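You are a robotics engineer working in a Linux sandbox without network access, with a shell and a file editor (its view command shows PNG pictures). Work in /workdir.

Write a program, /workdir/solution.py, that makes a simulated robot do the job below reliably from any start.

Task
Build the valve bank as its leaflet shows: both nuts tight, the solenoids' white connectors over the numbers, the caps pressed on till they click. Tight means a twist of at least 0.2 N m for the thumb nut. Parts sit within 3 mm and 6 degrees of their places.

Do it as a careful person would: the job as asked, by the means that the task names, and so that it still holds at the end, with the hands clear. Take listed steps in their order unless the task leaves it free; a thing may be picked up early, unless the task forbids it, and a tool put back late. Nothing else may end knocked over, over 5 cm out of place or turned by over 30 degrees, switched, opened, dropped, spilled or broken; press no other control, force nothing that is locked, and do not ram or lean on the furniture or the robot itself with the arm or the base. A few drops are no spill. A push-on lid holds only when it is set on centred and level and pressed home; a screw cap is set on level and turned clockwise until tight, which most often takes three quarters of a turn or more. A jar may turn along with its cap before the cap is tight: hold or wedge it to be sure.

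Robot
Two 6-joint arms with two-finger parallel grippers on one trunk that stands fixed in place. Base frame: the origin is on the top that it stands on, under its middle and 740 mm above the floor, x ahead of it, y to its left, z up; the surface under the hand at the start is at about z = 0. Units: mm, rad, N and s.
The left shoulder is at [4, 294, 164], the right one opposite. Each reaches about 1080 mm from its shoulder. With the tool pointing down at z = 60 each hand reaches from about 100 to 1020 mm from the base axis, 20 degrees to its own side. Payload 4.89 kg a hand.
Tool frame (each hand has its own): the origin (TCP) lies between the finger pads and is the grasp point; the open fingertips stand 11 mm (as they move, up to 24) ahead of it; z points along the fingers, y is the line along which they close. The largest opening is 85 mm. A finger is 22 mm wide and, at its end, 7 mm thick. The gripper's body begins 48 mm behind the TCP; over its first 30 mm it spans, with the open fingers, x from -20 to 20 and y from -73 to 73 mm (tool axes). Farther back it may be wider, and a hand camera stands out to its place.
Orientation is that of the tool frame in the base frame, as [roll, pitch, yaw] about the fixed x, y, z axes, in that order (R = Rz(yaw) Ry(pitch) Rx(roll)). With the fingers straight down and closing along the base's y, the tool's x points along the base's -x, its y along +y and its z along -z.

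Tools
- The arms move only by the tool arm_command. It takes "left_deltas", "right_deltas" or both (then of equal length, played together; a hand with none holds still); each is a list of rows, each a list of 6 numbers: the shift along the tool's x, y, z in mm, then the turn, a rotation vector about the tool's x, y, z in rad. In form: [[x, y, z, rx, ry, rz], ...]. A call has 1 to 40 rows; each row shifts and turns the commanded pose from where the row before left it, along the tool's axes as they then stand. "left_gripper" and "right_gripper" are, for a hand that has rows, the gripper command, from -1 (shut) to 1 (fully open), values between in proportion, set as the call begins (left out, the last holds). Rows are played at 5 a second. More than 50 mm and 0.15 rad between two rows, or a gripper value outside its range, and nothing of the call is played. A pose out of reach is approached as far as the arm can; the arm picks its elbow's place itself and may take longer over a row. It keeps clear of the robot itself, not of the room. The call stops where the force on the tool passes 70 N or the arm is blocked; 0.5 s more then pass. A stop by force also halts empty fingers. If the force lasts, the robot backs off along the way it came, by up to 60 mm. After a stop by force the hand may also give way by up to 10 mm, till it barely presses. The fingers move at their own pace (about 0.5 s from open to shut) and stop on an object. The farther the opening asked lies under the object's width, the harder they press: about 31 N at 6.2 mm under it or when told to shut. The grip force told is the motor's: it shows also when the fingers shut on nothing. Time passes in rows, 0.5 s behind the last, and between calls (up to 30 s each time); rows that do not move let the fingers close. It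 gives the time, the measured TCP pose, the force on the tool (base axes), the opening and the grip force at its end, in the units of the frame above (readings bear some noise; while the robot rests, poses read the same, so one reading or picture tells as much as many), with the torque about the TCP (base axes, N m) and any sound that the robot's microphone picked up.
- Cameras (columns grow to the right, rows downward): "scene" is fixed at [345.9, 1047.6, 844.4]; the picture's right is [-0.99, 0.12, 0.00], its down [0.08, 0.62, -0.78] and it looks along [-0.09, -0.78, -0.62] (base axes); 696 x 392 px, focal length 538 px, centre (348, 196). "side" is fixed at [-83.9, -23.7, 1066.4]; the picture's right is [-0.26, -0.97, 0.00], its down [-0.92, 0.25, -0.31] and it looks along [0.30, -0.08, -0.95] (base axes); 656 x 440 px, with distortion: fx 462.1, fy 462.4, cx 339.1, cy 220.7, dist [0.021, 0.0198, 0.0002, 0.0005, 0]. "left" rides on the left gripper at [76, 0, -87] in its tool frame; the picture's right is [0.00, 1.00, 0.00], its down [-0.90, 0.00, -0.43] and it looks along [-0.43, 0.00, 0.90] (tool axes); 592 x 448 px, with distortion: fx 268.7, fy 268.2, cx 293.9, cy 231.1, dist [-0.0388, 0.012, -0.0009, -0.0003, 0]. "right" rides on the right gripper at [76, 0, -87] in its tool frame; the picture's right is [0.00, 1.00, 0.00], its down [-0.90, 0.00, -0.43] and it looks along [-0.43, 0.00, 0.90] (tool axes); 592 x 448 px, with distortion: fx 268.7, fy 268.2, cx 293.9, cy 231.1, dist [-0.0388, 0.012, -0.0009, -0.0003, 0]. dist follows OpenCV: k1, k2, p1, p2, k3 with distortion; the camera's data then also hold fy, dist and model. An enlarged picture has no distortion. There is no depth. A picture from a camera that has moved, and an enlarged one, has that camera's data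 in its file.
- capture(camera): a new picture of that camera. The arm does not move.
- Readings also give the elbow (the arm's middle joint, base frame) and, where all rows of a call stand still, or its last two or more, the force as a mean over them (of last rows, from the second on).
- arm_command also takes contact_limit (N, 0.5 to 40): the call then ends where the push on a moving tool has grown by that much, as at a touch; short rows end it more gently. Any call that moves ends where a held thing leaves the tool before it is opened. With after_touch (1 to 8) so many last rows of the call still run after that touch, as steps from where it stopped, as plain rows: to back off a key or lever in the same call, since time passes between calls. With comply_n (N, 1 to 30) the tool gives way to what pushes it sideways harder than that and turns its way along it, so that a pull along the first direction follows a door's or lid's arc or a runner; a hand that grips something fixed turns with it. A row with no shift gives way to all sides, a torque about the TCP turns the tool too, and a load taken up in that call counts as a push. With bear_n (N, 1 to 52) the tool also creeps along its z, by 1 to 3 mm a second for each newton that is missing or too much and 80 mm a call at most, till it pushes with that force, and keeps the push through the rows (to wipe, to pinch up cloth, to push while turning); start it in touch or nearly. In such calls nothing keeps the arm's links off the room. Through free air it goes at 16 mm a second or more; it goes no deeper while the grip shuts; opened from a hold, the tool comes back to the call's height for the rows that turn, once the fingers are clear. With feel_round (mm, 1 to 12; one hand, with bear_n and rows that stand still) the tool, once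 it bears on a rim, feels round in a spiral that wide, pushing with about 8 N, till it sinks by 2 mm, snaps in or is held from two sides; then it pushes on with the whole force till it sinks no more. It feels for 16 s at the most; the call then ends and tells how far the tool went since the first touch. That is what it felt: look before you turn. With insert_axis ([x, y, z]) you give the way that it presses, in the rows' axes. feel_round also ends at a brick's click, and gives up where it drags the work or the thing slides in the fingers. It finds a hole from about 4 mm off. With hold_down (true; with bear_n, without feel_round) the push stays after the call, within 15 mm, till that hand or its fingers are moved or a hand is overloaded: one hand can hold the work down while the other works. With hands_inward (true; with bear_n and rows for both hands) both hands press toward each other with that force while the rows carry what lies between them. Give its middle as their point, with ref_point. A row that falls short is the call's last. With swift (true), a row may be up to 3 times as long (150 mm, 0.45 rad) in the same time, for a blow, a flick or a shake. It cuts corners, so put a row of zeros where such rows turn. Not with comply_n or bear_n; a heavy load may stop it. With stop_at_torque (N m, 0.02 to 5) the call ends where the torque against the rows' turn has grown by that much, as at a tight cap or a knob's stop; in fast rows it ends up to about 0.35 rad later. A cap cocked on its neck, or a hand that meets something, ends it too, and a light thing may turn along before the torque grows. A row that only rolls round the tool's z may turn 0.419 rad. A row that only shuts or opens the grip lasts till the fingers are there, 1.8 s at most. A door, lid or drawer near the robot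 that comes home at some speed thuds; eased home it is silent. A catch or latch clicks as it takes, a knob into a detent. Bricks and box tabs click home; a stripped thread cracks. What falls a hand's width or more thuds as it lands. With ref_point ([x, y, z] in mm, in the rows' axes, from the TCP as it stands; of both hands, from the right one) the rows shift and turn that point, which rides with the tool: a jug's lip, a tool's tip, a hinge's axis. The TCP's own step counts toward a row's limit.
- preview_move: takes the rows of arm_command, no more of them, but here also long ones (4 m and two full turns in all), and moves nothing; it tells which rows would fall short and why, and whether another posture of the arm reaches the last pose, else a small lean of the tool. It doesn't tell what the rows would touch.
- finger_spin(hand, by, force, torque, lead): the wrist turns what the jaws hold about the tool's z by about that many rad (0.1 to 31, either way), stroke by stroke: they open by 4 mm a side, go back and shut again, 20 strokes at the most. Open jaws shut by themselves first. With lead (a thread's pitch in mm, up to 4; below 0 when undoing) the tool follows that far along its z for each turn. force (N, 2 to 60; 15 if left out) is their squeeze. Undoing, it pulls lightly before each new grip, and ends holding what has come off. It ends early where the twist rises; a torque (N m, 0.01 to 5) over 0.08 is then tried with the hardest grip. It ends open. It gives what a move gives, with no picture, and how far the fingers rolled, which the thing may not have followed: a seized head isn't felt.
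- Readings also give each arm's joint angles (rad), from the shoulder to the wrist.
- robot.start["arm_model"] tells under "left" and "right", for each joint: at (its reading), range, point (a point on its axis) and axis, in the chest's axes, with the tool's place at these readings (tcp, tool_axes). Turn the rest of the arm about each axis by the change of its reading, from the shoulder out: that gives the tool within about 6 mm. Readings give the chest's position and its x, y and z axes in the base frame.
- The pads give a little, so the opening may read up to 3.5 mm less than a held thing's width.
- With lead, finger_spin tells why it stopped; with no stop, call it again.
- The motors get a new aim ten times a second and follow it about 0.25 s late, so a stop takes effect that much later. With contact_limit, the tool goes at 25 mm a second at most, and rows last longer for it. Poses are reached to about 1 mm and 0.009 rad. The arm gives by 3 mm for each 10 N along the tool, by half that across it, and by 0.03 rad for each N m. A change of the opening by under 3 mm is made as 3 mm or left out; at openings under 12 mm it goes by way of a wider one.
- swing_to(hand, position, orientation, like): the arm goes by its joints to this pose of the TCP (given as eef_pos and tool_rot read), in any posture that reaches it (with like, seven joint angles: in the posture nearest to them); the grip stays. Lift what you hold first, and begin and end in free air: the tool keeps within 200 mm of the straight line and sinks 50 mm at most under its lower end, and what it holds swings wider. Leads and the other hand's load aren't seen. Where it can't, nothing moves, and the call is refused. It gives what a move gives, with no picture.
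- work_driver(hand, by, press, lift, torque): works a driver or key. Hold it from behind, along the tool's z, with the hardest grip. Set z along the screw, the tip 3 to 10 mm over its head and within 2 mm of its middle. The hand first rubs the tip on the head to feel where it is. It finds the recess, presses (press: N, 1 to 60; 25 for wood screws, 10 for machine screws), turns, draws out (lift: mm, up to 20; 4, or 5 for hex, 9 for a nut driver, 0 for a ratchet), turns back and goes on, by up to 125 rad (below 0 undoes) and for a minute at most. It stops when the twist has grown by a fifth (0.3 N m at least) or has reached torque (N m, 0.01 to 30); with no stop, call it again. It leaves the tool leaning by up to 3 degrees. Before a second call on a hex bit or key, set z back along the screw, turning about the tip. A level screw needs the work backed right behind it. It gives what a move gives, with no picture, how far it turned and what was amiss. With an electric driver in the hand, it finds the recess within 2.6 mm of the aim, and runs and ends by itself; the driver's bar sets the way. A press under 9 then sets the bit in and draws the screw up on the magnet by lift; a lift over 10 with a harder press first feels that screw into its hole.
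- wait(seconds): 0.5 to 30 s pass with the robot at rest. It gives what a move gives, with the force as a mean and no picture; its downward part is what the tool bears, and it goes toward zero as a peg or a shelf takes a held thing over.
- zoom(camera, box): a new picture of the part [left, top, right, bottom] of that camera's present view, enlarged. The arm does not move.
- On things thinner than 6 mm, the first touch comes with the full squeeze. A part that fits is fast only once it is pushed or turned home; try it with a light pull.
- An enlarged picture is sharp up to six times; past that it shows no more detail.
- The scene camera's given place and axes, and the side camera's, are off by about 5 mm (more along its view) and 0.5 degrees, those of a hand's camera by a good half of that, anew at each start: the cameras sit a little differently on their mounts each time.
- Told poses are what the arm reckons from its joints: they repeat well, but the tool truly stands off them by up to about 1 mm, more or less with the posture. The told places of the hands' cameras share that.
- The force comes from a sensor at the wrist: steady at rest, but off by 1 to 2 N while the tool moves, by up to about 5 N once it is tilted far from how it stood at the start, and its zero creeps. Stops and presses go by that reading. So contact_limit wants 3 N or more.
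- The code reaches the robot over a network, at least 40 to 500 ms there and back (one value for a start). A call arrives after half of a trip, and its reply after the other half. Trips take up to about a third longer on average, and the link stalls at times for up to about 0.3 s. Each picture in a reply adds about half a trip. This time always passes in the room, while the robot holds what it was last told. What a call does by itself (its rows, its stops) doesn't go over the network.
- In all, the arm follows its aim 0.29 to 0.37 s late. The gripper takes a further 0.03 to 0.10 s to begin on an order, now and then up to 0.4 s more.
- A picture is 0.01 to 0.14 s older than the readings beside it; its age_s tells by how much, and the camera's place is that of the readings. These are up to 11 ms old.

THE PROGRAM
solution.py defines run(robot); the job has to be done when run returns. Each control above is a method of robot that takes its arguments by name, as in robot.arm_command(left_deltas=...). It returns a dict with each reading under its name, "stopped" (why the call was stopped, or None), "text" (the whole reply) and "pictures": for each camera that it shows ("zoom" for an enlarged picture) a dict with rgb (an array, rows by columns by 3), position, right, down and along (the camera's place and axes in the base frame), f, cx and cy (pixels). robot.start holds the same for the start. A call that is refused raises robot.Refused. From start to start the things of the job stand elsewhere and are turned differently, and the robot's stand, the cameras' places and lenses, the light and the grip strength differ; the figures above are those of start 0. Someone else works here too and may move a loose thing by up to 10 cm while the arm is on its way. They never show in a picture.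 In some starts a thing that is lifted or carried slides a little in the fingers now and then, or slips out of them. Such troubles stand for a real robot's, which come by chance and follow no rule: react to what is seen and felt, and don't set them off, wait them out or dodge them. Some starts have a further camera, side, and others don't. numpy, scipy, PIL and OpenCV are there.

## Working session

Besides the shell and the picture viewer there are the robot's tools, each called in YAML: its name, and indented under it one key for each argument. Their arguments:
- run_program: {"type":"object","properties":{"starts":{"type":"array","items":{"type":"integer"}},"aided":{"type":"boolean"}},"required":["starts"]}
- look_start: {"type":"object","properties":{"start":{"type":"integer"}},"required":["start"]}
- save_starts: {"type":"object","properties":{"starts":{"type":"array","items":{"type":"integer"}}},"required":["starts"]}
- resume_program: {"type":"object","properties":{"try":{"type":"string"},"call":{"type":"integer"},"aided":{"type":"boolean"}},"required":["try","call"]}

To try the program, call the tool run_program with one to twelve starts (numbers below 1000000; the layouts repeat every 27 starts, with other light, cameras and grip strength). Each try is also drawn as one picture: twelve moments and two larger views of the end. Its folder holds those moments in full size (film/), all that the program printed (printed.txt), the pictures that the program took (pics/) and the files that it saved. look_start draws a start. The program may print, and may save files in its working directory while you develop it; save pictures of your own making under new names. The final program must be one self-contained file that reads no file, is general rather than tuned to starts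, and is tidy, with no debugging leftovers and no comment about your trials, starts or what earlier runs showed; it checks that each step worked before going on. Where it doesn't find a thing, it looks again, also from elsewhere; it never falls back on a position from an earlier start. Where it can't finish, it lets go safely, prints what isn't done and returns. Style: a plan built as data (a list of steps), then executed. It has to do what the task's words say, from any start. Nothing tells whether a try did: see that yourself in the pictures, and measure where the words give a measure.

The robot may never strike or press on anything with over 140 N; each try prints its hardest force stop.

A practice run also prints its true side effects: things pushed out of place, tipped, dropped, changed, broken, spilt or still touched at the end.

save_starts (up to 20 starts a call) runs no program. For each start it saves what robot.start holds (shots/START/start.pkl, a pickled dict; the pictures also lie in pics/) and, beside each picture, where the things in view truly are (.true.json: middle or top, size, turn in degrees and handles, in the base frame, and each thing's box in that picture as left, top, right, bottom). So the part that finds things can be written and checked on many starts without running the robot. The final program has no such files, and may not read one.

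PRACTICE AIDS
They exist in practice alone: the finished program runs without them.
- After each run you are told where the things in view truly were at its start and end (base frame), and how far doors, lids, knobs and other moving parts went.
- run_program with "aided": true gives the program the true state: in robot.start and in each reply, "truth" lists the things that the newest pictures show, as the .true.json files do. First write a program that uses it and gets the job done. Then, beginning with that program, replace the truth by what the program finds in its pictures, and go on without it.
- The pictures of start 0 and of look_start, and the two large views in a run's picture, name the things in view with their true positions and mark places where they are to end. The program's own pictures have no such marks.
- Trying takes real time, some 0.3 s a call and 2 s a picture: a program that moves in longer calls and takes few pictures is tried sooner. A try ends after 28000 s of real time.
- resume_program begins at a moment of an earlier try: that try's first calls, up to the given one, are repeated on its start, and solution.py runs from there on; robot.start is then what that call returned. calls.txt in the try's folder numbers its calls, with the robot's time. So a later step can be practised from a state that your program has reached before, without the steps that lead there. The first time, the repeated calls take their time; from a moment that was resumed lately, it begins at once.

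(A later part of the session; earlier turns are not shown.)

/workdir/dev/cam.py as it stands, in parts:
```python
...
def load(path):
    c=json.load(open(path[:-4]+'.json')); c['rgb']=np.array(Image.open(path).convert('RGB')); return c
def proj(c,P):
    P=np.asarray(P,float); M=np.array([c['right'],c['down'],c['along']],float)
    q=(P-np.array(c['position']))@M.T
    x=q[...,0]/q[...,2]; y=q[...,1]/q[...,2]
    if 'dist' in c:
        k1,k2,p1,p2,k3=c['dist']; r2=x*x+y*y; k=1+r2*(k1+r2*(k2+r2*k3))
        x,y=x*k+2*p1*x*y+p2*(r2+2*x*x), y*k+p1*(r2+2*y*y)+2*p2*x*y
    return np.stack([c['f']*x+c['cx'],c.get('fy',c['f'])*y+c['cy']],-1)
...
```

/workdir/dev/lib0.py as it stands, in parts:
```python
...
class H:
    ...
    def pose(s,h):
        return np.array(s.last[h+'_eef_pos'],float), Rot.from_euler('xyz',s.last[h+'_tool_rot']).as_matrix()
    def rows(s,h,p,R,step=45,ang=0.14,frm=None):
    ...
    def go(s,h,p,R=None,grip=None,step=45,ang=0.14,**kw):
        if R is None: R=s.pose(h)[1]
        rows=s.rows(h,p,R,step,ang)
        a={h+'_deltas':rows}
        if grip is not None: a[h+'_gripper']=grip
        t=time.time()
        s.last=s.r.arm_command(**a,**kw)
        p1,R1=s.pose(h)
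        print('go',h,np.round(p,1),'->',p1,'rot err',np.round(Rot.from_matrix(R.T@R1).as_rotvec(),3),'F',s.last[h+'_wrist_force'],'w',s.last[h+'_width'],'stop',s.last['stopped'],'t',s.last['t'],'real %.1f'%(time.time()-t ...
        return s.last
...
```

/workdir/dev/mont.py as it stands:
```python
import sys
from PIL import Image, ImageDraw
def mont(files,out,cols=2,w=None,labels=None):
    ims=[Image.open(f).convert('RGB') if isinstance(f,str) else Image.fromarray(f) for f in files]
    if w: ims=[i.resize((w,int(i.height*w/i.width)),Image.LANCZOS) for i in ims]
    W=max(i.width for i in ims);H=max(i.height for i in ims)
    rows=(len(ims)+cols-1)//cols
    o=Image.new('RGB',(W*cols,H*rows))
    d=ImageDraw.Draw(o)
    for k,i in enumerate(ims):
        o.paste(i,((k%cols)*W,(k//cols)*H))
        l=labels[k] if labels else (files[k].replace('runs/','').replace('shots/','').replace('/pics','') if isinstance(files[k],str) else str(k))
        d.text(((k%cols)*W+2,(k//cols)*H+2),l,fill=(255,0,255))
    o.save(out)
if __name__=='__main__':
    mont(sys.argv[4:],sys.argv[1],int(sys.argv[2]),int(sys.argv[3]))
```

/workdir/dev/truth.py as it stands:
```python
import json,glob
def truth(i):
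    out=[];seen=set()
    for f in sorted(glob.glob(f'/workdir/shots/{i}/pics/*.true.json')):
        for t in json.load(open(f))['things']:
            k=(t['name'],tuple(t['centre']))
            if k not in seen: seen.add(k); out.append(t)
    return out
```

View /workdir/tmp/a.png

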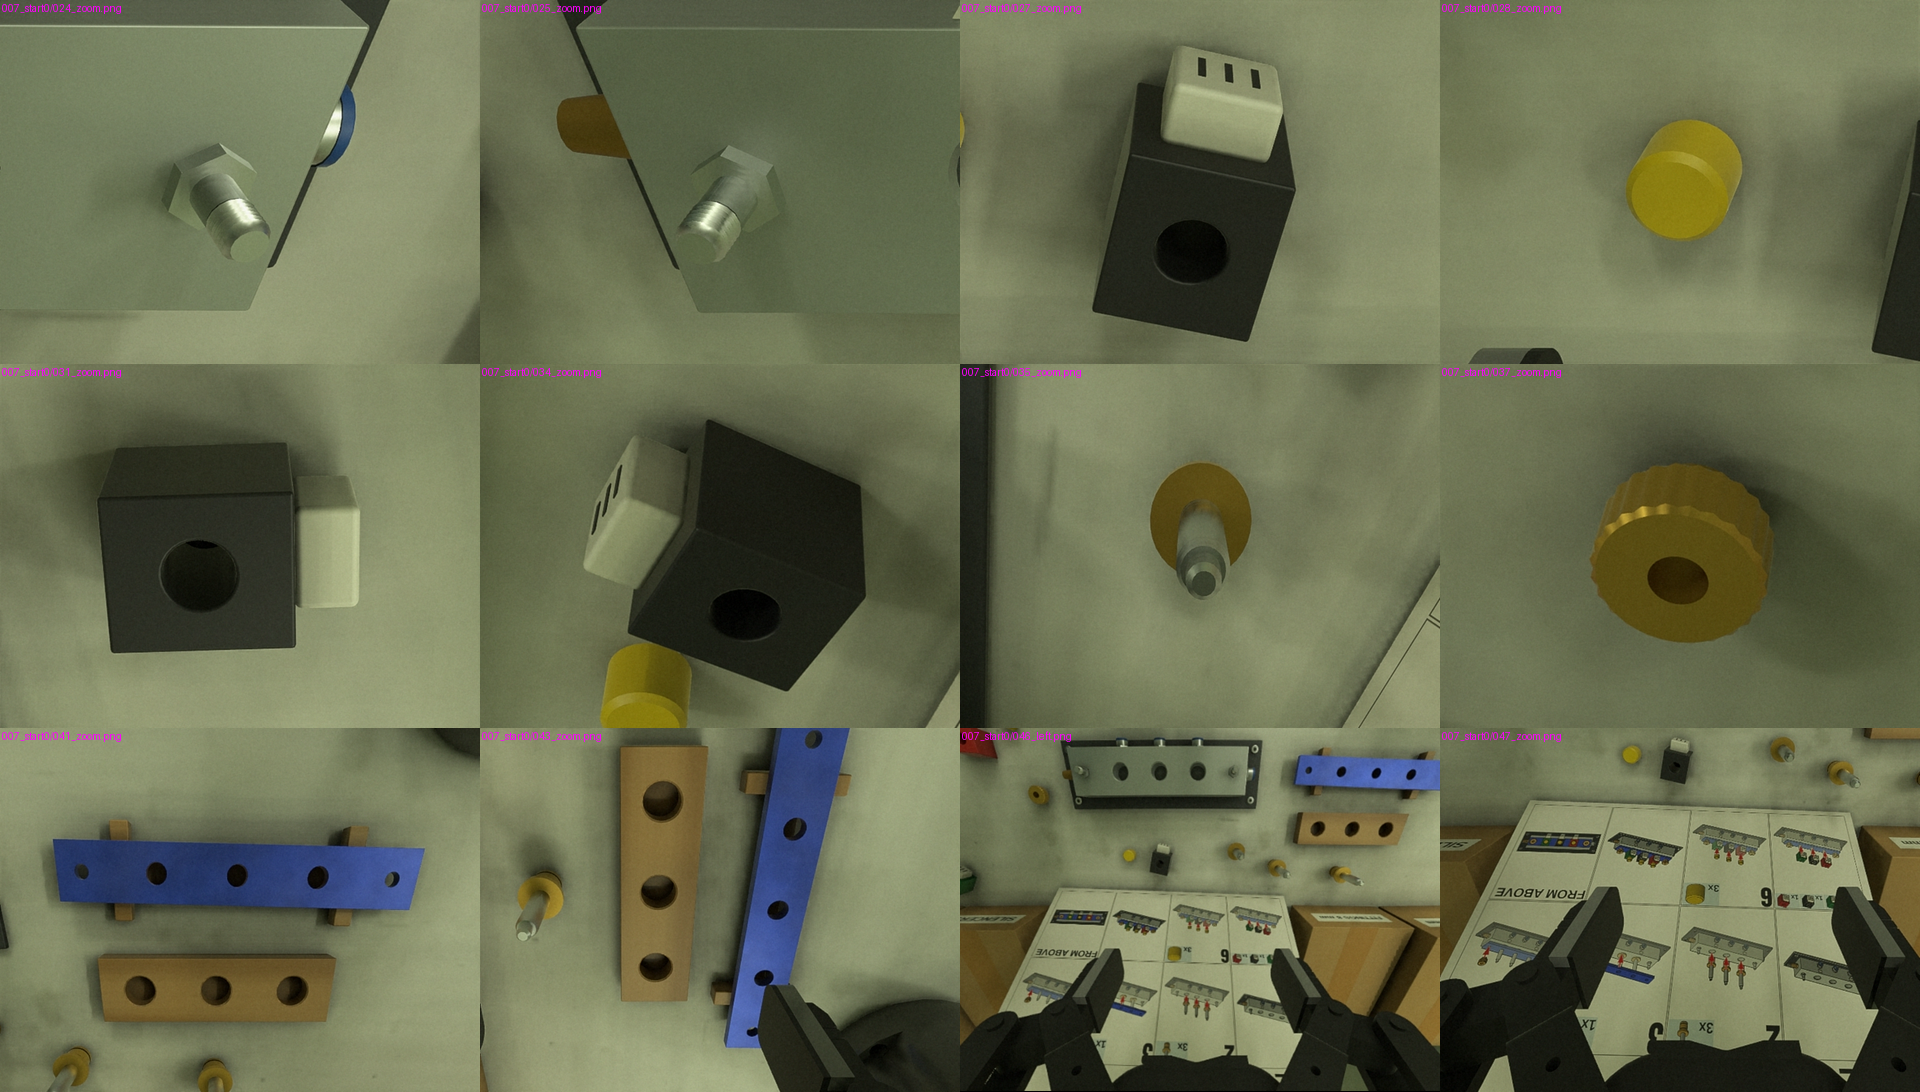

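```bash
cd /workdir; mkdir -p src; cat > src/a_base.py <<'EOF'
"""Builds the valve bank of the leaflet with a two-armed robot.

The program surveys the bench with the hand cameras, reads the solenoids' order off
the leaflet, writes the job down as a list of steps and carries them out. Poses are
4x4 matrices in the base frame; units are mm, rad and N.
"""
import itertools
from collections import namedtuple
from dataclasses import dataclass, field

import cv2
import numpy as np
from scipy.spatial.transform import Rotation

PI = np.pi
UP = np.array([0.0, 0.0, 1.0])


class Trouble(Exception):
    """A move or a check went wrong; the step may be tried again."""


# ---------------------------------------------------------------- poses

def shift(x=0.0, y=0.0, z=0.0):
    pose = np.eye(4)
    pose[:3, 3] = x, y, z
    return pose


def turn(x=0.0, y=0.0, z=0.0):
    pose = np.eye(4)
    pose[:3, :3] = cv2.Rodrigues(np.array([x, y, z], float))[0]
    return pose


def twist(step):
    """The pose of a shift followed by a rotation vector."""
    return shift(*step[:3]) @ turn(*step[3:])


def untwist(pose):
    return np.r_[pose[:3, 3], Rotation.from_matrix(pose[:3, :3]).as_rotvec()]


def inverse(pose):
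    back = np.eye(4)
    back[:3, :3] = pose[:3, :3].T
    back[:3, 3] = -pose[:3, :3].T @ pose[:3, 3]
    return back


def apply(pose, points):
    return np.asarray(points, float) @ pose[:3, :3].T + pose[:3, 3]


def heading(pose):
    return np.arctan2(pose[1, 0], pose[0, 0])


def wrap(angle):
    return (angle + PI) % (2 * PI) - PI


def norm(vectors):
    return np.linalg.norm(vectors, axis=-1)


def hand_pose(position, yaw=0.0, lean=0.0):
    """Fingers down, the camera looking toward `yaw`; `lean` raises them that way."""
    return shift(*position) @ turn(z=yaw) @ turn(y=PI - lean)

EOF
cat > src/b_shapes.py <<'EOF'

# ---------------------------------------------------------------- shapes

Box = namedtuple('Box', 'low high colour')
Rod = namedtuple('Rod', 'radius bottom top colour x y', defaults=(0.0, 0.0))
Hole = namedtuple('Hole', 'radius z x y', defaults=(0.0, 0.0))


def box(length, width, bottom, top, colour, x=0.0, y=0.0):
    return Box(np.array([x - length / 2, y - width / 2, bottom]),
               np.array([x + length / 2, y + width / 2, top]), colour)


def ring(radius, z, x, y, count):
    """Points on a level circle, and its tangents there."""
    angle = np.arange(count) * 2 * PI / count
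    c, s = np.cos(angle), np.sin(angle)
    return np.c_[x + radius * c, y + radius * s, np.full(count, z)], np.c_[-s, c, 0 * c]


def line(start, end, spacing):
    """Points on a straight edge, its corners left out, and its direction there."""
    start, end = np.asarray(start, float), np.asarray(end, float)
    length = norm(end - start)
    count = max(2, int(length / spacing))
    share = (np.arange(count)[:, None] + 1) / (count + 1)
    return start + share * (end - start), np.tile((end - start) / length, (count, 1))


def hull_points(solid):
    if isinstance(solid, Box):
        return np.array(list(itertools.product(*zip(solid.low, solid.high))))
    return np.vstack([ring(solid.radius, z, solid.x, solid.y, 16)[0]
                      for z in (solid.bottom, solid.top)])


def blocks(solid, points, eye):
    """Which of the points the solid hides from the eye."""
    skin = 0.25
    way = eye - points
    way = np.where(np.abs(way) < 1e-9, 1e-9, way)
    if isinstance(solid, Box):
        a, b = (solid.low + skin - points) / way, (solid.high - skin - points) / way
        enter, leave = np.minimum(a, b).max(1), np.maximum(a, b).min(1)
    else:
        a = (solid.bottom + skin - points[:, 2]) / way[:, 2]
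        b = (solid.top - skin - points[:, 2]) / way[:, 2]
        out, flat = points[:, :2] - [solid.x, solid.y], way[:, :2]
        square = (flat ** 2).sum(1)
        middle = -(out * flat).sum(1) / square
        spread = middle ** 2 - ((out ** 2).sum(1) - (solid.radius - skin) ** 2) / square
        half = np.where(spread > 0, np.sqrt(np.abs(spread)), -1.0)
        enter = np.maximum(np.minimum(a, b), middle - half)
        leave = np.minimum(np.maximum(a, b), middle + half)
    return (enter < leave) & (leave > 0) & (enter < 1)


class Shape:
    """Boxes and upright rods, with the mouths of their holes, in a frame of their own."""

    def __init__(self, solids, holes=(), spacing=2.0):
        self.solids, self.holes, self.spacing = list(solids), list(holes), spacing
        self.hulls = [hull_points(solid) for solid in self.solids]
        self.corners = np.vstack(self.hulls)
        self.middle = (self.corners.min(0) + self.corners.max(0)) / 2
        self.radius = norm(self.corners - self.middle).max()
        pieces = [self._circle(hole.radius, hole.z, hole) for hole in self.holes]
        for solid, corners in zip(self.solids, self.hulls):
            if isinstance(solid, Rod):
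                pieces += [self._circle(solid.radius, z, solid) for z in (solid.bottom, solid.top)]
            else:
                pieces += [line(a, b, spacing) for a, b in itertools.combinations(corners, 2)
                           if (a != b).sum() == 1]
        self.creases = pieces

    def _circle(self, radius, z, where):
        return ring(radius, z, where.x, where.y, int(max(24, 2 * PI * radius / self.spacing)))

    def hides(self, points, eye):
        return np.any([blocks(solid, points, eye) for solid in self.solids], axis=0)

    def edges(self, eye):
        """The creases and outlines that are seen from the eye: points and tangents."""
        pieces = list(self.creases)
        for rod in self.solids:
            if isinstance(rod, Rod):
                out = eye[:2] - [rod.x, rod.y]
                if norm(out) > rod.radius * 1.5:
                    for sign in (-1, 1):
                        angle = np.arctan2(out[1], out[0]) + sign * np.arccos(rod.radius / norm(out))
                        x, y = rod.x + rod.radius * np.cos(angle), rod.y + rod.radius * np.sin(angle)
                        pieces.append(line([x, y, rod.bottom], [x, y, rod.top], self.spacing))
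        points, tangents = (np.vstack(part) for part in zip(*pieces))
        seen = ~self.hides(points, eye)
        return points[seen], tangents[seen]

EOF
cat > src/c_view.py <<'EOF'

# ---------------------------------------------------------------- pictures

class View:
    """A picture with its camera. `mount` is the camera's true pose in its told one."""

    def __init__(self, picture, mount=None):
        self.rgb = np.ascontiguousarray(picture['rgb'][..., :3])
        self.told = shift(*picture['position'])
        axes = np.array([picture['right'], picture['down'], picture['along']], float).T
        self.told[:3, :3] = Rotation.from_matrix(axes).as_matrix()
        self.pose = self.told if mount is None else self.told @ mount
        self.focal = np.array([picture['f'], picture.get('fy', picture['f'])], float)
        self.centre = np.array([picture['cx'], picture['cy']], float) - 0.5
        self.lens = np.array(picture.get('dist', np.zeros(5)), float)
        self.size = np.array(self.rgb.shape[1::-1])
        self.smooth = cv2.GaussianBlur(self.rgb.astype(np.float32), (0, 0), 0.8)
        self.screens = []

    @property
    def eye(self):
        return self.pose[:3, 3]

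    def pixels(self, points):
        """Where points of the camera's frame show; far outside if they are not ahead."""
        ahead = points[..., 2] > 5
        depth = np.where(ahead, points[..., 2], 1.0)
        x, y = points[..., 0] / depth, points[..., 1] / depth
        k1, k2, p1, p2, k3 = self.lens
        r2 = x * x + y * y
        gain = 1 + r2 * (k1 + r2 * (k2 + r2 * k3))
        bent = np.stack([x * gain + 2 * p1 * x * y + p2 * (r2 + 2 * x * x),
                         y * gain + p1 * (r2 + 2 * y * y) + 2 * p2 * x * y], -1)
        return np.where((ahead & (r2 < 4))[..., None], bent * self.focal + self.centre, -1e4)

    def project(self, points):
        return self.pixels(apply(inverse(self.pose), points))

    def inside(self, pixels, border=2):
        return ((pixels >= border) & (pixels < self.size - 1 - border)).all(-1)

    def screened(self, points):
        """Which points lie behind the things that are known to stand in the way."""
        hidden = np.zeros(len(points), bool)
        for shape, pose in self.screens:
            back = inverse(pose)
            hidden |= shape.hides(apply(back, points), apply(back, self.eye))
        return hidden

    def on_level(self, pixel, z):
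        """Where the ray through a pixel meets the level plane at height z."""
        flat = (np.asarray(pixel, float) - self.centre) / self.focal
        flat = cv2.undistortPoints(flat.reshape(1, 1, 2), np.eye(3), self.lens).ravel()
        ray = self.pose[:3, :3] @ np.r_[flat, 1.0]
        return self.eye + ray * (z - self.eye[2]) / min(ray[2], -1e-6)

    def scale(self, point):
        """Pixels to the mm at a point."""
        return self.focal[0] / max(apply(inverse(self.pose), point)[2], 5.0)

    def sample(self, pixels, image=None):
        pixels = pixels.astype(np.float32)
        return cv2.remap(self.smooth if image is None else image, pixels[..., 0], pixels[..., 1],
                         cv2.INTER_LINEAR, borderMode=cv2.BORDER_REPLICATE)


def outline(view, shape, placed):
    """The visible edges of a shape at `placed` (camera frame): points, pixels, normals."""
    points, tangents = shape.edges(inverse(placed)[:3, 3])
    pixels = view.pixels(apply(placed, points))
    along = view.pixels(apply(placed, points + 0.1 * tangents)) - pixels
    keep = view.inside(pixels) & ~view.screened(apply(view.pose @ placed, points))
    normals = along[:, ::-1] * [1, -1] / (norm(along)[:, None] + 1e-9)
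    return points[keep], pixels[keep], normals[keep]


def nearest_edges(view, pixels, normals, reach):
    """How far along its normal each pixel has an edge of the picture, and how strong."""
    count = int(np.ceil(reach)) + 2
    steps = np.arange(-count, count + 1.0)
    across = pixels[:, None] + steps[None, :, None] * normals[:, None]
    along = normals[:, None, ::-1] * [1.5, -1.5]
    profile = np.sqrt(sum(view.sample(across + k * along) for k in (-1, 0, 1)) / 3 + 8)
    slope = norm(profile[:, 2:] - profile[:, :-2])
    before, here, after = slope[:, :-2], slope[:, 1:-1], slope[:, 2:]
    steps = steps[2:-2]
    merit = np.where((here >= before) & (here > after), np.sqrt(here), 0)
    merit = merit * np.exp(-(steps / reach) ** 2)
    best = np.arange(len(pixels)), merit.argmax(1)
    bend = np.minimum(before[best] - 2 * here[best] + after[best], -1e-6)
    fine = np.clip(0.5 * (before[best] - after[best]) / bend, -0.5, 0.5)
    return steps[best[1]] + fine, np.where(merit[best] > 0, here[best], 0)


Fit = namedtuple('Fit', 'values support count')
EDGE_CONTRAST = 0.3


def fit_edges(views, shape, place, spreads, reaches):
    """Fits a shape's edges to pictures.

    `place(values, view)` gives the shape's pose in a view's camera frame. The values begin
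    at zero and are expected within `spreads`. Edges are sought within each of `reaches`
    (mm) in turn. The support is the share of the visible edges that the pictures show.
    """
    spreads = np.asarray(spreads, float)
    values, support, count = np.zeros(len(spreads)), 0.0, 0
    for reach in reaches:
        slopes, gaps, strengths, tolerances = [], [], [], []
        for view in views:
            placed = place(values, view)
            points, pixels, normals = outline(view, shape, placed)
            if len(points) < 8:
                continue
            scale = view.focal[0] / apply(placed, points)[:, 2].mean()
            span = max(reach * scale, 2.0)
            gap, strength = nearest_edges(view, pixels, normals, span)
            nudged = [view.pixels(apply(place(values + nudge, view), points))
                      for nudge in np.diag(spreads * 1e-3)]
            slopes.append(np.stack([((n - pixels) * normals).sum(1) * 1e3 for n in nudged], 1))
            gaps.append(gap)
            strengths.append(strength)
            tolerances.append(np.full(len(gap), span / 4))
        if not gaps:
            return Fit(values, 0.0, 0)
        slope, gap, strength, tolerance = map(np.concatenate, (slopes, gaps, strengths, tolerances))
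        trust = np.clip(strength / EDGE_CONTRAST - 0.7, 0, 2) / tolerance ** 2 / 8
        step = np.zeros(len(spreads))
        for _ in range(6):
            weight = trust / (1 + ((gap - slope @ step) / tolerance) ** 2)
            step = np.linalg.solve(slope.T * weight @ slope + np.eye(len(step)),
                                   slope.T @ (weight * gap) - values / spreads)
        values = values + step * spreads
        close = np.abs(gap - slope @ step) < 2 * tolerance
        support, count = np.mean(close & (strength > EDGE_CONTRAST)), len(gap)
    return Fit(values, support, count)

EOF
cat > dev/env.py <<'EOF'
import sys,glob,json,os
sys.path.insert(0,'/workdir/dev')
from cam import load,rect
from mont import mont
from truth import truth
for f in sorted(glob.glob('/workdir/src/*.py')):
    exec(compile(open(f).read(),f,'exec'))
def draw(view,items,k=2,img=None):
    im=cv2.resize(view.rgb,None,fx=k,fy=k,interpolation=cv2.INTER_CUBIC) if img is None else img
    for shape,pose in items:
        _,px,n=outline(view,shape,inverse(view.pose)@pose)
        for p in px: cv2.circle(im,tuple(np.round(((p+.5)*k-.5)*8).astype(int)),6,(255,0,255),-1,cv2.LINE_AA,3)
    return im
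EOF
cat > tmp/cal.py <<'EOF'
exec(open('/workdir/dev/env.py').read())
P='runs/007_start0/pics/'
V=[View(load(P+f'{n:03d}_zoom.png')) for n in (4,6,9,11,15,18,20,23)]
def man(d):
    return Shape([box(d[0],d[1],d[4],d[2],'steel'),box(d[5],d[6],0,d[4],'black')],[Hole(d[7],d[2],x) for x in(-d[3],0,d[3])],4)
d=np.array([236,56,43,52,6,288,88,11.4])
M0=shift(203,-52.5,0)@turn(z=-PI/2)
def place(v,view): return inverse(view.told@twist(v[4:]))@M0@twist([v[0],v[1],v[2],0,0,v[3]])
f=fit_edges(V,man(d),place,[10,10,3,.1,3,3,3,.01,.01,.01],[8,6,4,3,2,1.5,1,1,.7,.7])
print(f)
# refine dims with fixed correspondences
from scipy.optimize import least_squares
def dims_fit(V,mk,d,place,v,free,vs,reaches=(2,1.5,1,.7,.7),ds=5):
    d=np.array(d,float); v=np.array(v,float); d0=d.copy()
    for reach in reaches:
        obs=[]
        sh=mk(d)
        for view in V:
            pl=place(v,view); eye=inverse(pl)[:3,3]
            hides=Shape.hides; Shape.hides=lambda s,p,e:np.zeros(len(p),bool)
            pts,tg=sh.edges(eye); J=[]
            for i in free:
                dd=d.copy(); dd[i]+=1e-5; p2=mk(dd).edges(eye)[0]
                if len(p2)!=len(pts): dd[i]-=2e-5; J.append((pts-mk(dd).edges(eye)[0])/1e-5)
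                else: J.append((p2-pts)/1e-5)
            Shape.hides=hides
            px=view.pixels(apply(pl,pts)); al=view.pixels(apply(pl,pts+.1*tg))-px; n=al[:,::-1]*[1,-1]/(norm(al)[:,None]+1e-9)
            k=view.inside(px)&~sh.hides(pts,eye)
            sc=view.focal[0]/apply(pl,pts)[:,2].mean()
            g,s=nearest_edges(view,px[k],n[k],max(2,reach*sc)); ok=s>0.3
            obs.append((view,pts[k][ok],np.array(J)[:,k][:,ok],(px[k]+g[:,None]*n[k])[ok],n[k][ok],sc))
        def res(x):
            vv=x[:len(v)]; dd=x[len(v):]
            return np.concatenate([((w.pixels(apply(place(vv,w),p+np.tensordot(dd,J,1)))-t)*n).sum(1)/sc for w,p,J,t,n,sc in obs]+[vv/np.array(vs)*.2,(d[free]+dd-d0[free])/ds*.2])
        r=least_squares(res,np.r_[v,np.zeros(len(free))],loss='cauchy',f_scale=reach/4,x_scale=np.r_[vs,np.ones(len(free))])
        v=r.x[:len(v)]; d[free]+=r.x[len(v):]
    print('dims',d.round(2),'v',v.round(4),'mad',np.median(np.abs(r.fun)).round(3))
    return d,v
if __name__=='__main__':
    d,v=dims_fit(V,man,d,place,f.values,list(range(8)),[10,10,3,.1,3,3,3,.01,.01,.01],reaches=(4,3,2,1.5,1,.7,.7))
    M=M0@twist([v[0],v[1],v[2],0,0,v[3]]); print(M.round(3)); np.save('tmp/mount0.npy',twist(v[4:])); np.save('tmp/M0.npy',M)
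    for w in V: w.pose=w.told@twist(v[4:])
    mont([draw(w,[(man(d),M)],1) for w in V[::2]],'tmp/a.png',2)
EOF
python3 tmp/cal.py
```

```text
Fit(values=array([-1.39277673,  1.32407397,  1.68134706,  0.01422365, -0.28079702,
       -2.83401293, -0.75515302, -0.01719615,  0.00513904, -0.01337854]), support=np.float64(0.7465362673186634), count=3681)
dims [233.64  55.6   42.79  51.27   2.08 287.96  89.22  10.31] v [-8.6820e-01  1.3312e+00  1.8891e+00  2.6000e-03  5.0600e-02  5.6920e-01
  1.2010e-01 -1.3000e-03  1.9000e-03 -2.6000e-03] mad 0.132
[[ 3.00000e-03  1.00000e+00  0.00000e+00  2.04331e+02]
 [-1.00000e+00  3.00000e-03  0.00000e+00 -5.16320e+01]
 [ 0.00000e+00  0.00000e+00  1.00000e+00  1.88900e+00]
 [ 0.00000e+00  0.00000e+00  0.00000e+00  1.00000e+00]]
```

View /workdir/tmp/a.png

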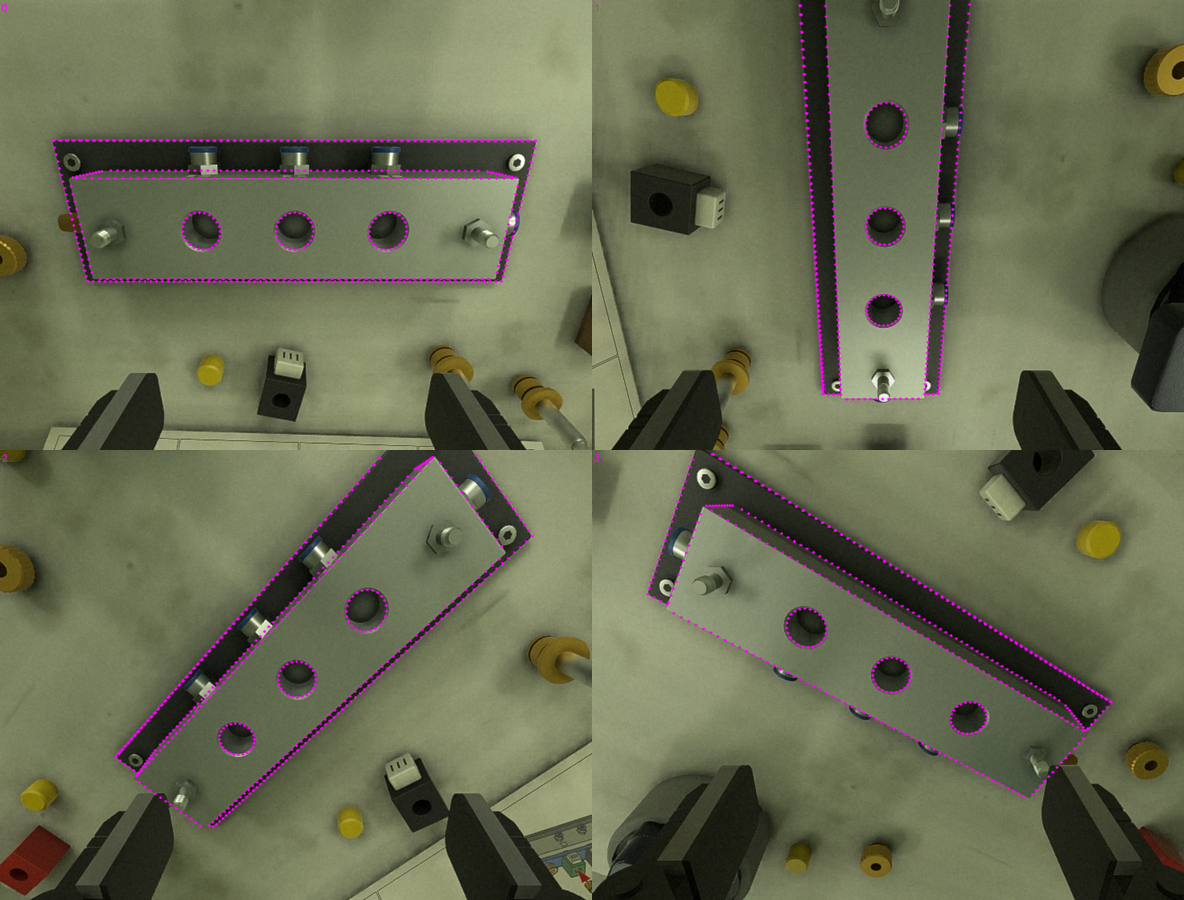

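```bash
cd /workdir; cat > tmp/cal2.py <<'EOF'
__name__='x'
exec(open('/workdir/tmp/cal.py').read())
V+= [View(load(f'runs/004_start0/pics/{n}.png')) for n in ('004_zoom','003_left','007_left','009_left')]+[View(load(P+'046_left.png')),View(load(P+'024_zoom.png')),View(load(P+'025_zoom.png')),View(load('runs/005_start0/pics/024_left.png')),View(load('runs/005_start0/pics/023_zoom.png'))]
def man(d):
    return Shape([box(d[0],d[1],d[4],d[2],'steel'),box(d[5],d[6],0,d[4],'black')],[Hole(d[7],d[2]-d[8],x) for x in(-d[3],0,d[3])],4)
vs=[10,10,3,.1,3,3,3,.01,.01,.01]
v0=[-.9,1.3,0,.0026,0,.5,0,-.001,.002,-.0026]
d,v=dims_fit(V,man,[236,56,44,52,5,290,90,10.4,1],place,v0,list(range(9)),vs,reaches=(3,2,1.5,1,.7,.7))
M=M0@twist([v[0],v[1],v[2],0,0,v[3]]); mount=twist(v[4:]); print(M[:3,3])
np.save('tmp/mount0.npy',mount); np.save('tmp/M0.npy',M)
W=lambda n,P=P:View(load(P+f'{n:03d}_zoom.png'),mount)
def flat(T0): return lambda v,view: inverse(view.pose)@T0@twist([v[0],v[1],v[2],0,0,v[3]])
ims=[]
def go(views,mk,d,T0,free=None,reaches=(4,3,2,1.5,1,.7,.5),zs=.5):
    f=fit_edges(views,mk(np.array(d,float)),flat(T0),[5,5,zs,.1],[6,4,3,2])
    d,v=dims_fit(views,mk,d,flat(T0),f.values,free or list(range(len(d))),[5,5,zs,.1],reaches)
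    T=T0@twist([v[0],v[1],v[2],0,0,v[3]]); print('  at',T[:3,3].round(2),np.degrees(heading(T)).round(1))
    ims.extend(draw(w,[(mk(d),T)],1) for w in views[:2])
print('solenoid')
go([W(27),W(34),W(31),W(4),W(9),W(18)],lambda d:Shape([box(d[0],d[1],0,d[2],'k',0,d[8]),Box(np.array([-d[3]/2,-d[4],d[5]]),np.array([d[3]/2,-d[1]/2+d[8],d[6]]),'w')],[Hole(d[7],d[2])]),[30,34,32,22,29,6,26,6.8,0],shift(332,-62.5,0)@turn(z=np.radians(-104)))
print('cap')
go([W(28),W(34),W(4),W(9),W(18)],lambda d:Shape([Rod(d[0],0,d[1],'y')]),[9.5,15],shift(322,-118,0))
print('nut')
go([W(37),W(4),W(6),W(15),W(18),W(11)],lambda d:Shape([Rod(d[0],d[2],d[1],'y')],[Hole(d[3],d[1])]),[12.3,18,6,4.2],shift(228,-246,0))
print('cart')
go([W(23,'runs/005_start0/pics/'),W(35),W(47),W(15),W(18)],lambda d:Shape([Rod(d[0],0,d[1],'y'),Rod(d[2],d[1],d[3],'y'),Rod(d[4],d[3],d[5],'y'),Rod(d[6],d[5],d[7],'y')]),[10,21,14,25,6,67,4,76],shift(312,61,0),reaches=(2,1.5,1,.7,.5))
print('bar')
go([W(41),W(43),View(load('runs/004_start0/pics/003_left.png'),mount),View(load('runs/004_start0/pics/007_left.png'),mount)],lambda d:Shape([box(d[0],d[1],0,d[2],'b')],[Hole(d[3],d[2],x) for x in (-d[4],0,d[4])]+[Hole(d[5],d[2],x) for x in (-d[6],d[6])]),[232,36,8,7,52,4.8,100],shift(200,259,14)@turn(z=np.radians(-91)))
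for sx in (1,-1):
    print('stud')
    go([W(24 if sx<0 else 25),W(4),W(6),W(15),W(18),W(23)],lambda d:Shape([Rod(d[0],d[1],d[2],'y')]),[4,48,67],M@shift(100*sx,0,0),free=[0,2],reaches=(2,1.5,1,.7,.5),zs=0.01)
mont(ims[:12],'tmp/a.png',4,440)
EOF
python3 tmp/cal2.py
```

```text
Fit(values=array([-1.39277673,  1.32407397,  1.68134706,  0.01422365, -0.28079702,
       -2.83401293, -0.75515302, -0.01719615,  0.00513904, -0.01337854]), support=np.float64(0.7465362673186634), count=3681)
dims [236.15  56.2   44.67  52.     4.06 289.9   89.76  10.4    1.  ] v [-7.5220e-01  1.1903e+00  5.0730e-01  1.3000e-03  2.9680e-01  6.2830e-01
 -2.3944e+00 -3.0000e-03  1.0000e-03 -1.8000e-03] mad 0.159
[204.1902623  -51.74779682   0.50725519]
solenoidTraceback (most recent call last):
  File "/workdir/tmp/cal2.py", line 20, in <module>
    go([W(27),W(34),W(31),W(4),W(9),W(18)],lambda d:Shape([box(d[0],d[1],0,d[2],'k',0,d[8]),Box(np.array([-d[3]/2,-d[4],d[5]]),np.array([d[3]/2,-d[1]/2+d[8],d[6]]),'w')],[Hole(d[7],d[2])]),[30,34,32,22,29,6,26,6.8,0],shift(332,-62.5,0)@turn(z=np.radians(-104)))
    ~~^^^^^^^^^^^^^^^^^^^^^^^^^^^^^^^^^^^^^^^^^^^^^^^^^^^^^^^^^^^^^^^^^^^^^^^^^^^^^^^^^^^^^^^^^^^^^^^^^^^^^^^^^^^^^^^^^^^^^^^^^^^^^^^^^^^^^^^^^^^^^^^^^^^^^^^^^^^^^^^^^^^^^^^^^^^^^^^^^^^^^^^^^^^^^^^^^^^^^^^^^^^^^^^^^^^^^^^^^^^^^^^^^^^^^^^^^^^^^^^^^^^^^^^^^^^^^^^
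  File "/workdir/tmp/cal2.py", line 16, in go
    d,v=dims_fit(views,mk,d,flat(T0),f.values,free or list(range(len(d))),[5,5,zs,.1],reaches)
        ~~~~~~~~^^^^^^^^^^^^^^^^^^^^^^^^^^^^^^^^^^^^^^^^^^^^^^^^^^^^^^^^^^^^^^^^^^^^^^^^^^^^^^
  File "<string>", line 24, in dims_fit
ValueError: operands could not be broadcast together with shapes (324,3) (320,3) 
```

View /workdir/tmp/a.png

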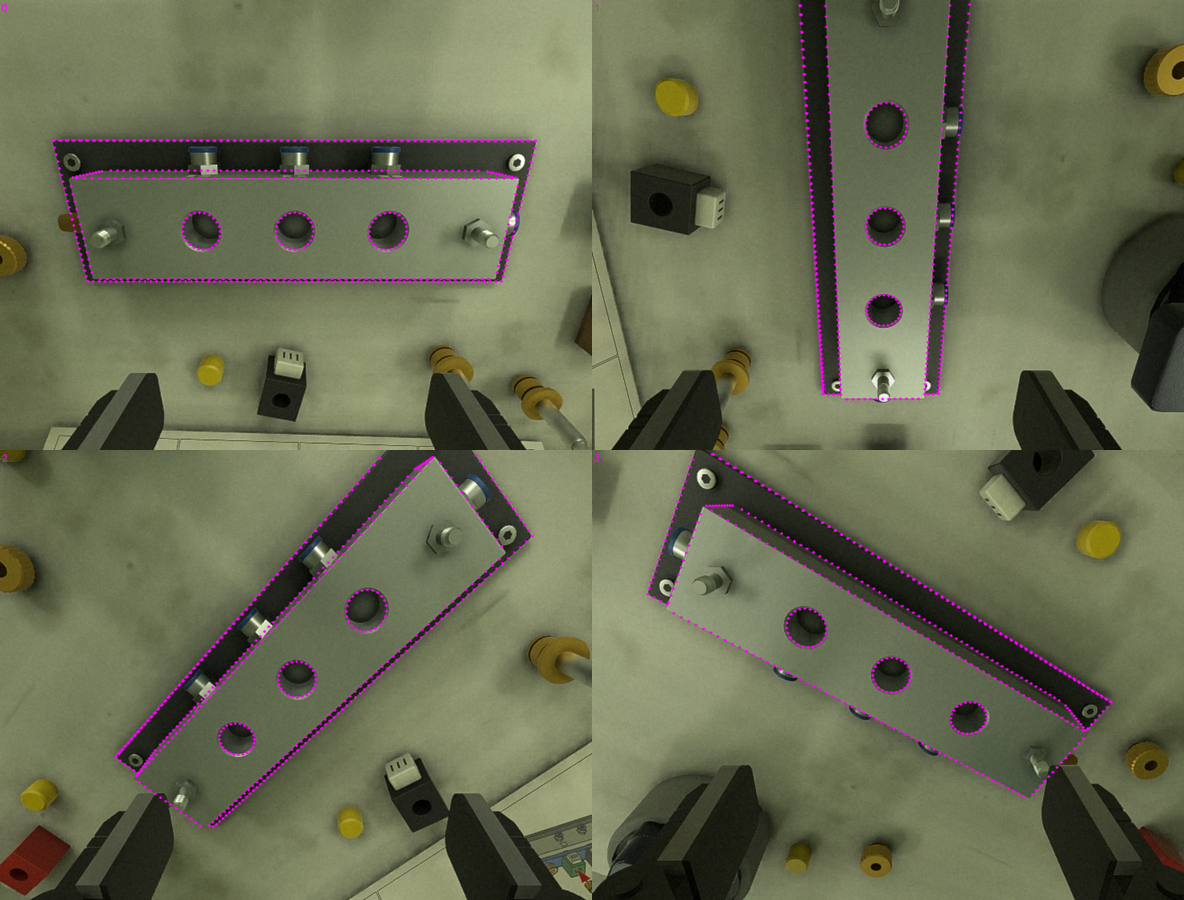

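```bash
cd /workdir; sed -i 's/    d=np.array(d,float); v=np.array(v,float); d0=d.copy()/    d=np.array(d,float)+np.random.default_rng(0).uniform(0.001,0.01,len(d)); v=np.array(v,float); d0=d.copy()/' tmp/cal.py; python3 tmp/cal2.py | tail -n +3
```

```text
dims [236.15  56.2   44.68  52.     4.06 289.9   89.76  10.41   1.01] v [-7.5220e-01  1.1902e+00  5.0690e-01  1.3000e-03  2.9680e-01  6.2830e-01
 -2.3951e+00 -3.0000e-03  1.0000e-03 -1.8000e-03] mad 0.159
[204.1902239  -51.74777364   0.50690051]
solenoid
dims [29.74 33.95 31.11 19.2  28.86  6.05 24.29  6.38 -0.27] v [-1.037  -0.1669  0.0388  0.0095] mad 0.179
  at [ 3.3209e+02 -6.1450e+01  4.0000e-02] -103.5
cap
dims [ 9.21 13.79] v [-6.6900e-02  1.5561e+00 -5.9570e-01 -1.0000e-04] mad 0.166
  at [ 321.93 -116.44   -0.6 ] -0.0
nutTraceback (most recent call last):
  File "/workdir/tmp/cal2.py", line 24, in <module>
    go([W(37),W(4),W(6),W(15),W(18),W(11)],lambda d:Shape([Rod(d[0],d[2],d[1],'y')],[Hole(d[3],d[1])]),[12.3,18,6,4.2],shift(228,-246,0))
    ~~^^^^^^^^^^^^^^^^^^^^^^^^^^^^^^^^^^^^^^^^^^^^^^^^^^^^^^^^^^^^^^^^^^^^^^^^^^^^^^^^^^^^^^^^^^^^^^^^^^^^^^^^^^^^^^^^^^^^^^^^^^^^^^^^^^^
  File "/workdir/tmp/cal2.py", line 16, in go
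    d,v=dims_fit(views,mk,d,flat(T0),f.values,free or list(range(len(d))),[5,5,zs,.1],reaches)
        ~~~~~~~~^^^^^^^^^^^^^^^^^^^^^^^^^^^^^^^^^^^^^^^^^^^^^^^^^^^^^^^^^^^^^^^^^^^^^^^^^^^^^^
  File "<string>", line 30, in dims_fit
  File "/workdir/src/c_view.py", line 83, in nearest_edges
    profile = np.sqrt(sum(view.sample(across + k * along) for k in (-1, 0, 1)) / 3 + 8)
                      ~~~^^^^^^^^^^^^^^^^^^^^^^^^^^^^^^^^^^^^^^^^^^^^^^^^^^^^^
  File "/workdir/src/c_view.py", line 83, in <genexpr>
    profile = np.sqrt(sum(view.sample(across + k * along) for k in (-1, 0, 1)) / 3 + 8)
                          ~~~~~~~~~~~^^^^^^^^^^^^^^^^^^^^
  File "/workdir/src/c_view.py", line 63, in sample
    return cv2.remap(self.smooth if image is None else image, pixels[..., 0], pixels[..., 1],
           ~~~~~~~~~^^^^^^^^^^^^^^^^^^^^^^^^^^^^^^^^^^^^^^^^^^^^^^^^^^^^^^^^^^^^^^^^^^^^^^^^^
                     cv2.INTER_LINEAR, borderMode=cv2.BORDER_REPLICATE)
                     ^^^^^^^^^^^^^^^^^^^^^^^^^^^^^^^^^^^^^^^^^^^^^^^^^^
cv2.error: OpenCV(4.12.0) /io/opencv/modules/imgproc/src/imgwarp.cpp:1703: error: (-215:Assertion failed) !_map1.empty() in function 'remap'
```

View /workdir/tmp/a.png

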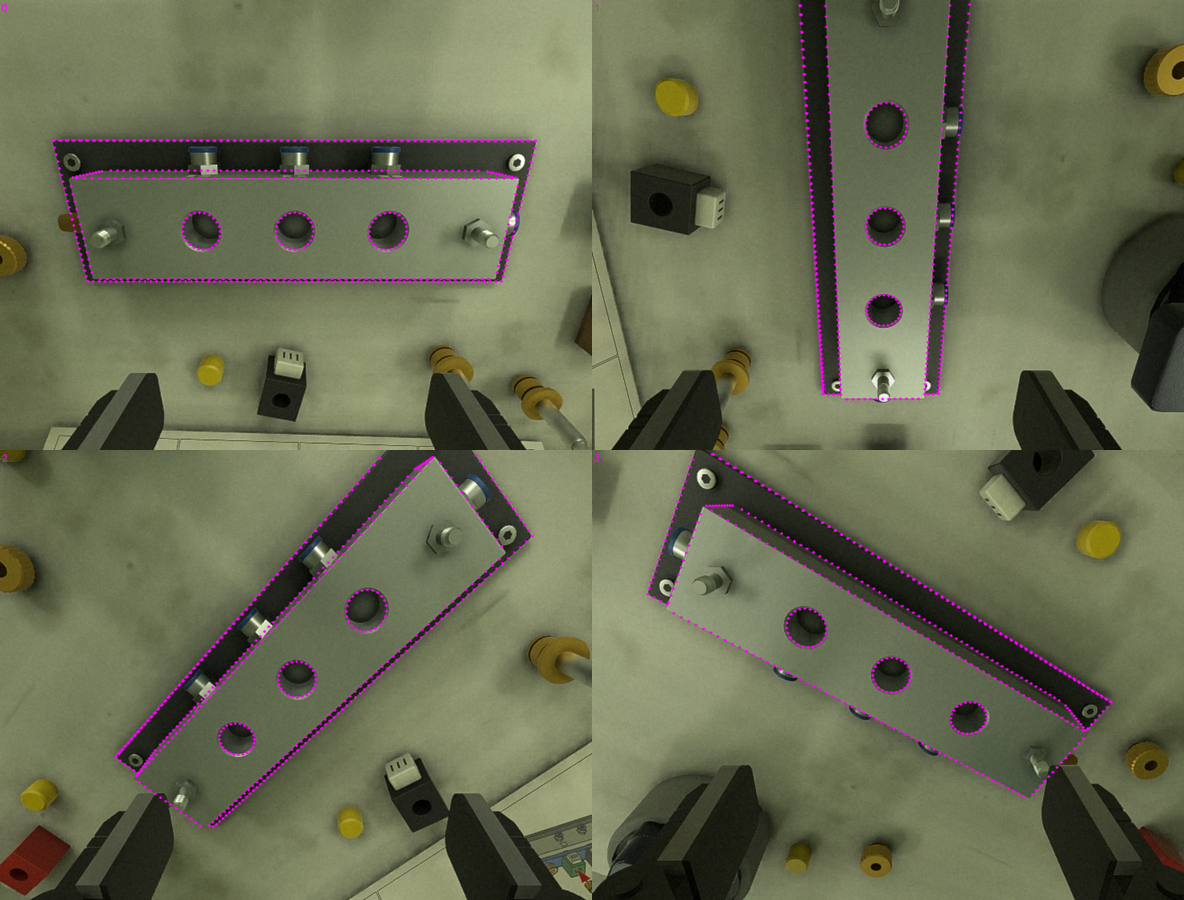

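```bash
cd /workdir; sed -i 's/^            sc=view.focal\[0\]\/apply(pl,pts)\[:,2\].mean()/            if k.sum()<5: continue\n&/' tmp/cal.py; python3 tmp/cal2.py | tail -n +9
```

```text
cap
dims [ 9.21 13.79] v [-6.6900e-02  1.5561e+00 -5.9570e-01 -1.0000e-04] mad 0.166
  at [ 321.93 -116.44   -0.6 ] -0.0
nut
dims [11.94 18.1   5.68  4.25] v [ 9.9100e-01  1.5549e+00 -2.2000e-03  1.0000e-04] mad 0.163
  at [ 228.99 -244.45   -0.  ] 0.0
cart
dims [ 9.71 22.89 13.78 26.83  6.02 65.76  3.74 75.74] v [ 2.273e-01  1.775e+00  6.270e-01 -3.000e-04] mad 0.22
  at [312.23  62.77   0.63] -0.0
bar
dims [232.26  36.44   7.4    6.29  52.13   4.1  100.3 ] v [-1.1195  0.0032  0.0923 -0.0046] mad 0.164
  at [200.02 260.12  14.09] -91.3
stud
dims [ 3.56 48.   64.95] v [ 0.013   0.2949  0.0005 -0.    ] mad 0.23
  at [ 204.61 -151.76    0.51] -89.9
stud
dims [ 3.55 48.   66.17] v [-7.262e-01  3.710e-01 -7.000e-04  0.000e+00] mad 0.251
  at [204.43  48.98   0.51] -89.9
```

```bash
cd /workdir
cat > dev/lib1.py <<'EOF'
import time
exec(open('/workdir/dev/env.py').read())
def tip(w): return 24.3-57.15+np.sqrt(57.15**2-(w/2-6)**2)
class A:
    def __init__(s,robot,h):
        s.r=robot; s.h=h; s.last=robot.start; s.cmd=s.pose
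    @property
    def pose(s):
        T=shift(*s.last[s.h+'_eef_pos']); T[:3,:3]=Rotation.from_euler('xyz',s.last[s.h+'_tool_rot']).as_matrix(); return T
    def rep(s,tag,goal=None):
        L=s.last; h=s.h
        extra={k:v for k,v in L.items() if not k.startswith(('left','right','chest','text','pictures','truth','stopped')) and k!='t'}
        e='' if goal is None else 'err '+str((s.pose[:3,3]-goal[:3,3]).round(1))+str(untwist(inverse(goal)@s.pose)[3:].round(3))
        print(tag,L[h+'_eef_pos'],e,'F',L[h+'_wrist_force'],'T',L[h+'_ft_torque'],'w',L[h+'_width'],L[h+'_grip_force'],L['stopped'] or '',extra or '','t',L['t'])
    def send(s,rows,w=None,**kw):
        a={s.h+'_deltas':[[float(x) for x in r] for r in rows]}
        if w is not None: a[s.h+'_gripper']=float(np.clip(w/42.5-1,-1,1))
        s.last=s.r.arm_command(**a,**kw)
        for r in rows: s.cmd=s.cmd@twist(r)
        if s.last['stopped'] or 'bear_n' in kw: s.cmd=s.pose
    def rows(s,goal,step=45,ang=.14):
        d=untwist(inverse(s.cmd)@goal); n=max(1,int(np.ceil(max(norm(d[:3])/step,norm(d[3:])/ang))))
        P=[s.cmd@twist(d*i/n) for i in range(n+1)]
        return [untwist(inverse(a)@b) for a,b in zip(P,P[1:])]
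    def go(s,goal,w=None,step=45,tag=None,**kw):
        s.send(s.rows(goal,step),w,**kw)
        if tag: s.rep(tag,goal)
    def settle(s,goal,tol=.35,n=4):
        for i in range(n):
            e=untwist(inverse(s.pose)@goal)
            if norm(e[:2])<tol and norm(e[3:])<.004: break
            s.send([e]); s.rep('   settle',goal)
    def grip(s,w): s.send([[0]*6],w); s.rep('  grip')
    def zoom(s,target,half):
        p,R=s.pose[:3,3],s.pose[:3,:3]
        cam=p+R@np.array([76,0,-87.]); M=np.array([[0,1,0],[-0.903,0,-0.43],[-0.43,0,0.903]])@R.T
        q=M@(np.array(target,float)-cam); u=268.7*q[0]/q[2]+293.9; v=268.2*q[1]/q[2]+231.1
        w=268.7*half/q[2]; hh=w*448/592
        return s.r.zoom(camera=s.h,box=[int(max(0,u-w)),int(max(0,v-hh)),int(min(592,u+w)),int(min(448,v+hh))])
    def pick(s,xy,ztip,width,yaw,up=150):
        z=ztip+tip(width); G=hand_pose([*xy,z],yaw)
        s.go(shift(z=up)@G,width+16); s.go(shift(z=3)@G); s.settle(shift(z=3)@G); s.go(G,tag='at grasp'); s.grip(0); off=inverse(s.pose)@shift(*xy,0)
        s.go(shift(z=up)@G); return z
EOF
cat > solution.py <<'EOF'
exec(open('/workdir/dev/lib1.py').read())
def run(robot):
    a=A(robot,'left'); M=np.load('/workdir/tmp/M0.npy'); M[2,3]=0; yaw=heading(M)+PI/2
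    a.go(hand_pose([330,130,340]))
    for k,xy in enumerate([(312.2,62.7),(339.3,134.5),(350.3,249.5)]):
        z=a.pick(xy,29.5,12,0)
        H=apply(M,[52-52*k,1.5*(k==2),45])
        G=hand_pose(H+[0,0,z],yaw)
        a.go(shift(z=100)@G); a.go(shift(z=3)@G,tag='above'); a.settle(shift(z=3)@G)
        a.zoom(H,40)
        if k==0:
            for lim in (5,10,10,10):
                a.go(shift(z=-34)@G,step=2,contact_limit=lim,tag='down')
                a.last=robot.wait(seconds=0.5); a.rep('wait')
                if a.last['left_wrist_force'][2]>25: break
        elif k==1:
            a.send([[0]*6]*3,bear_n=25); a.rep('bear',G)
            a.send([[0]*6]*10,bear_n=25); a.rep('bear',G)
        else:
            a.send([[0]*6]*2,bear_n=25,feel_round=3); a.rep('feel',G)
        a.zoom(H,40)
        a.grip(30); a.go(shift(z=130)@G)
    a.zoom(apply(M,[0,0,60]),130)
EOF
```

```text
(no output)
```

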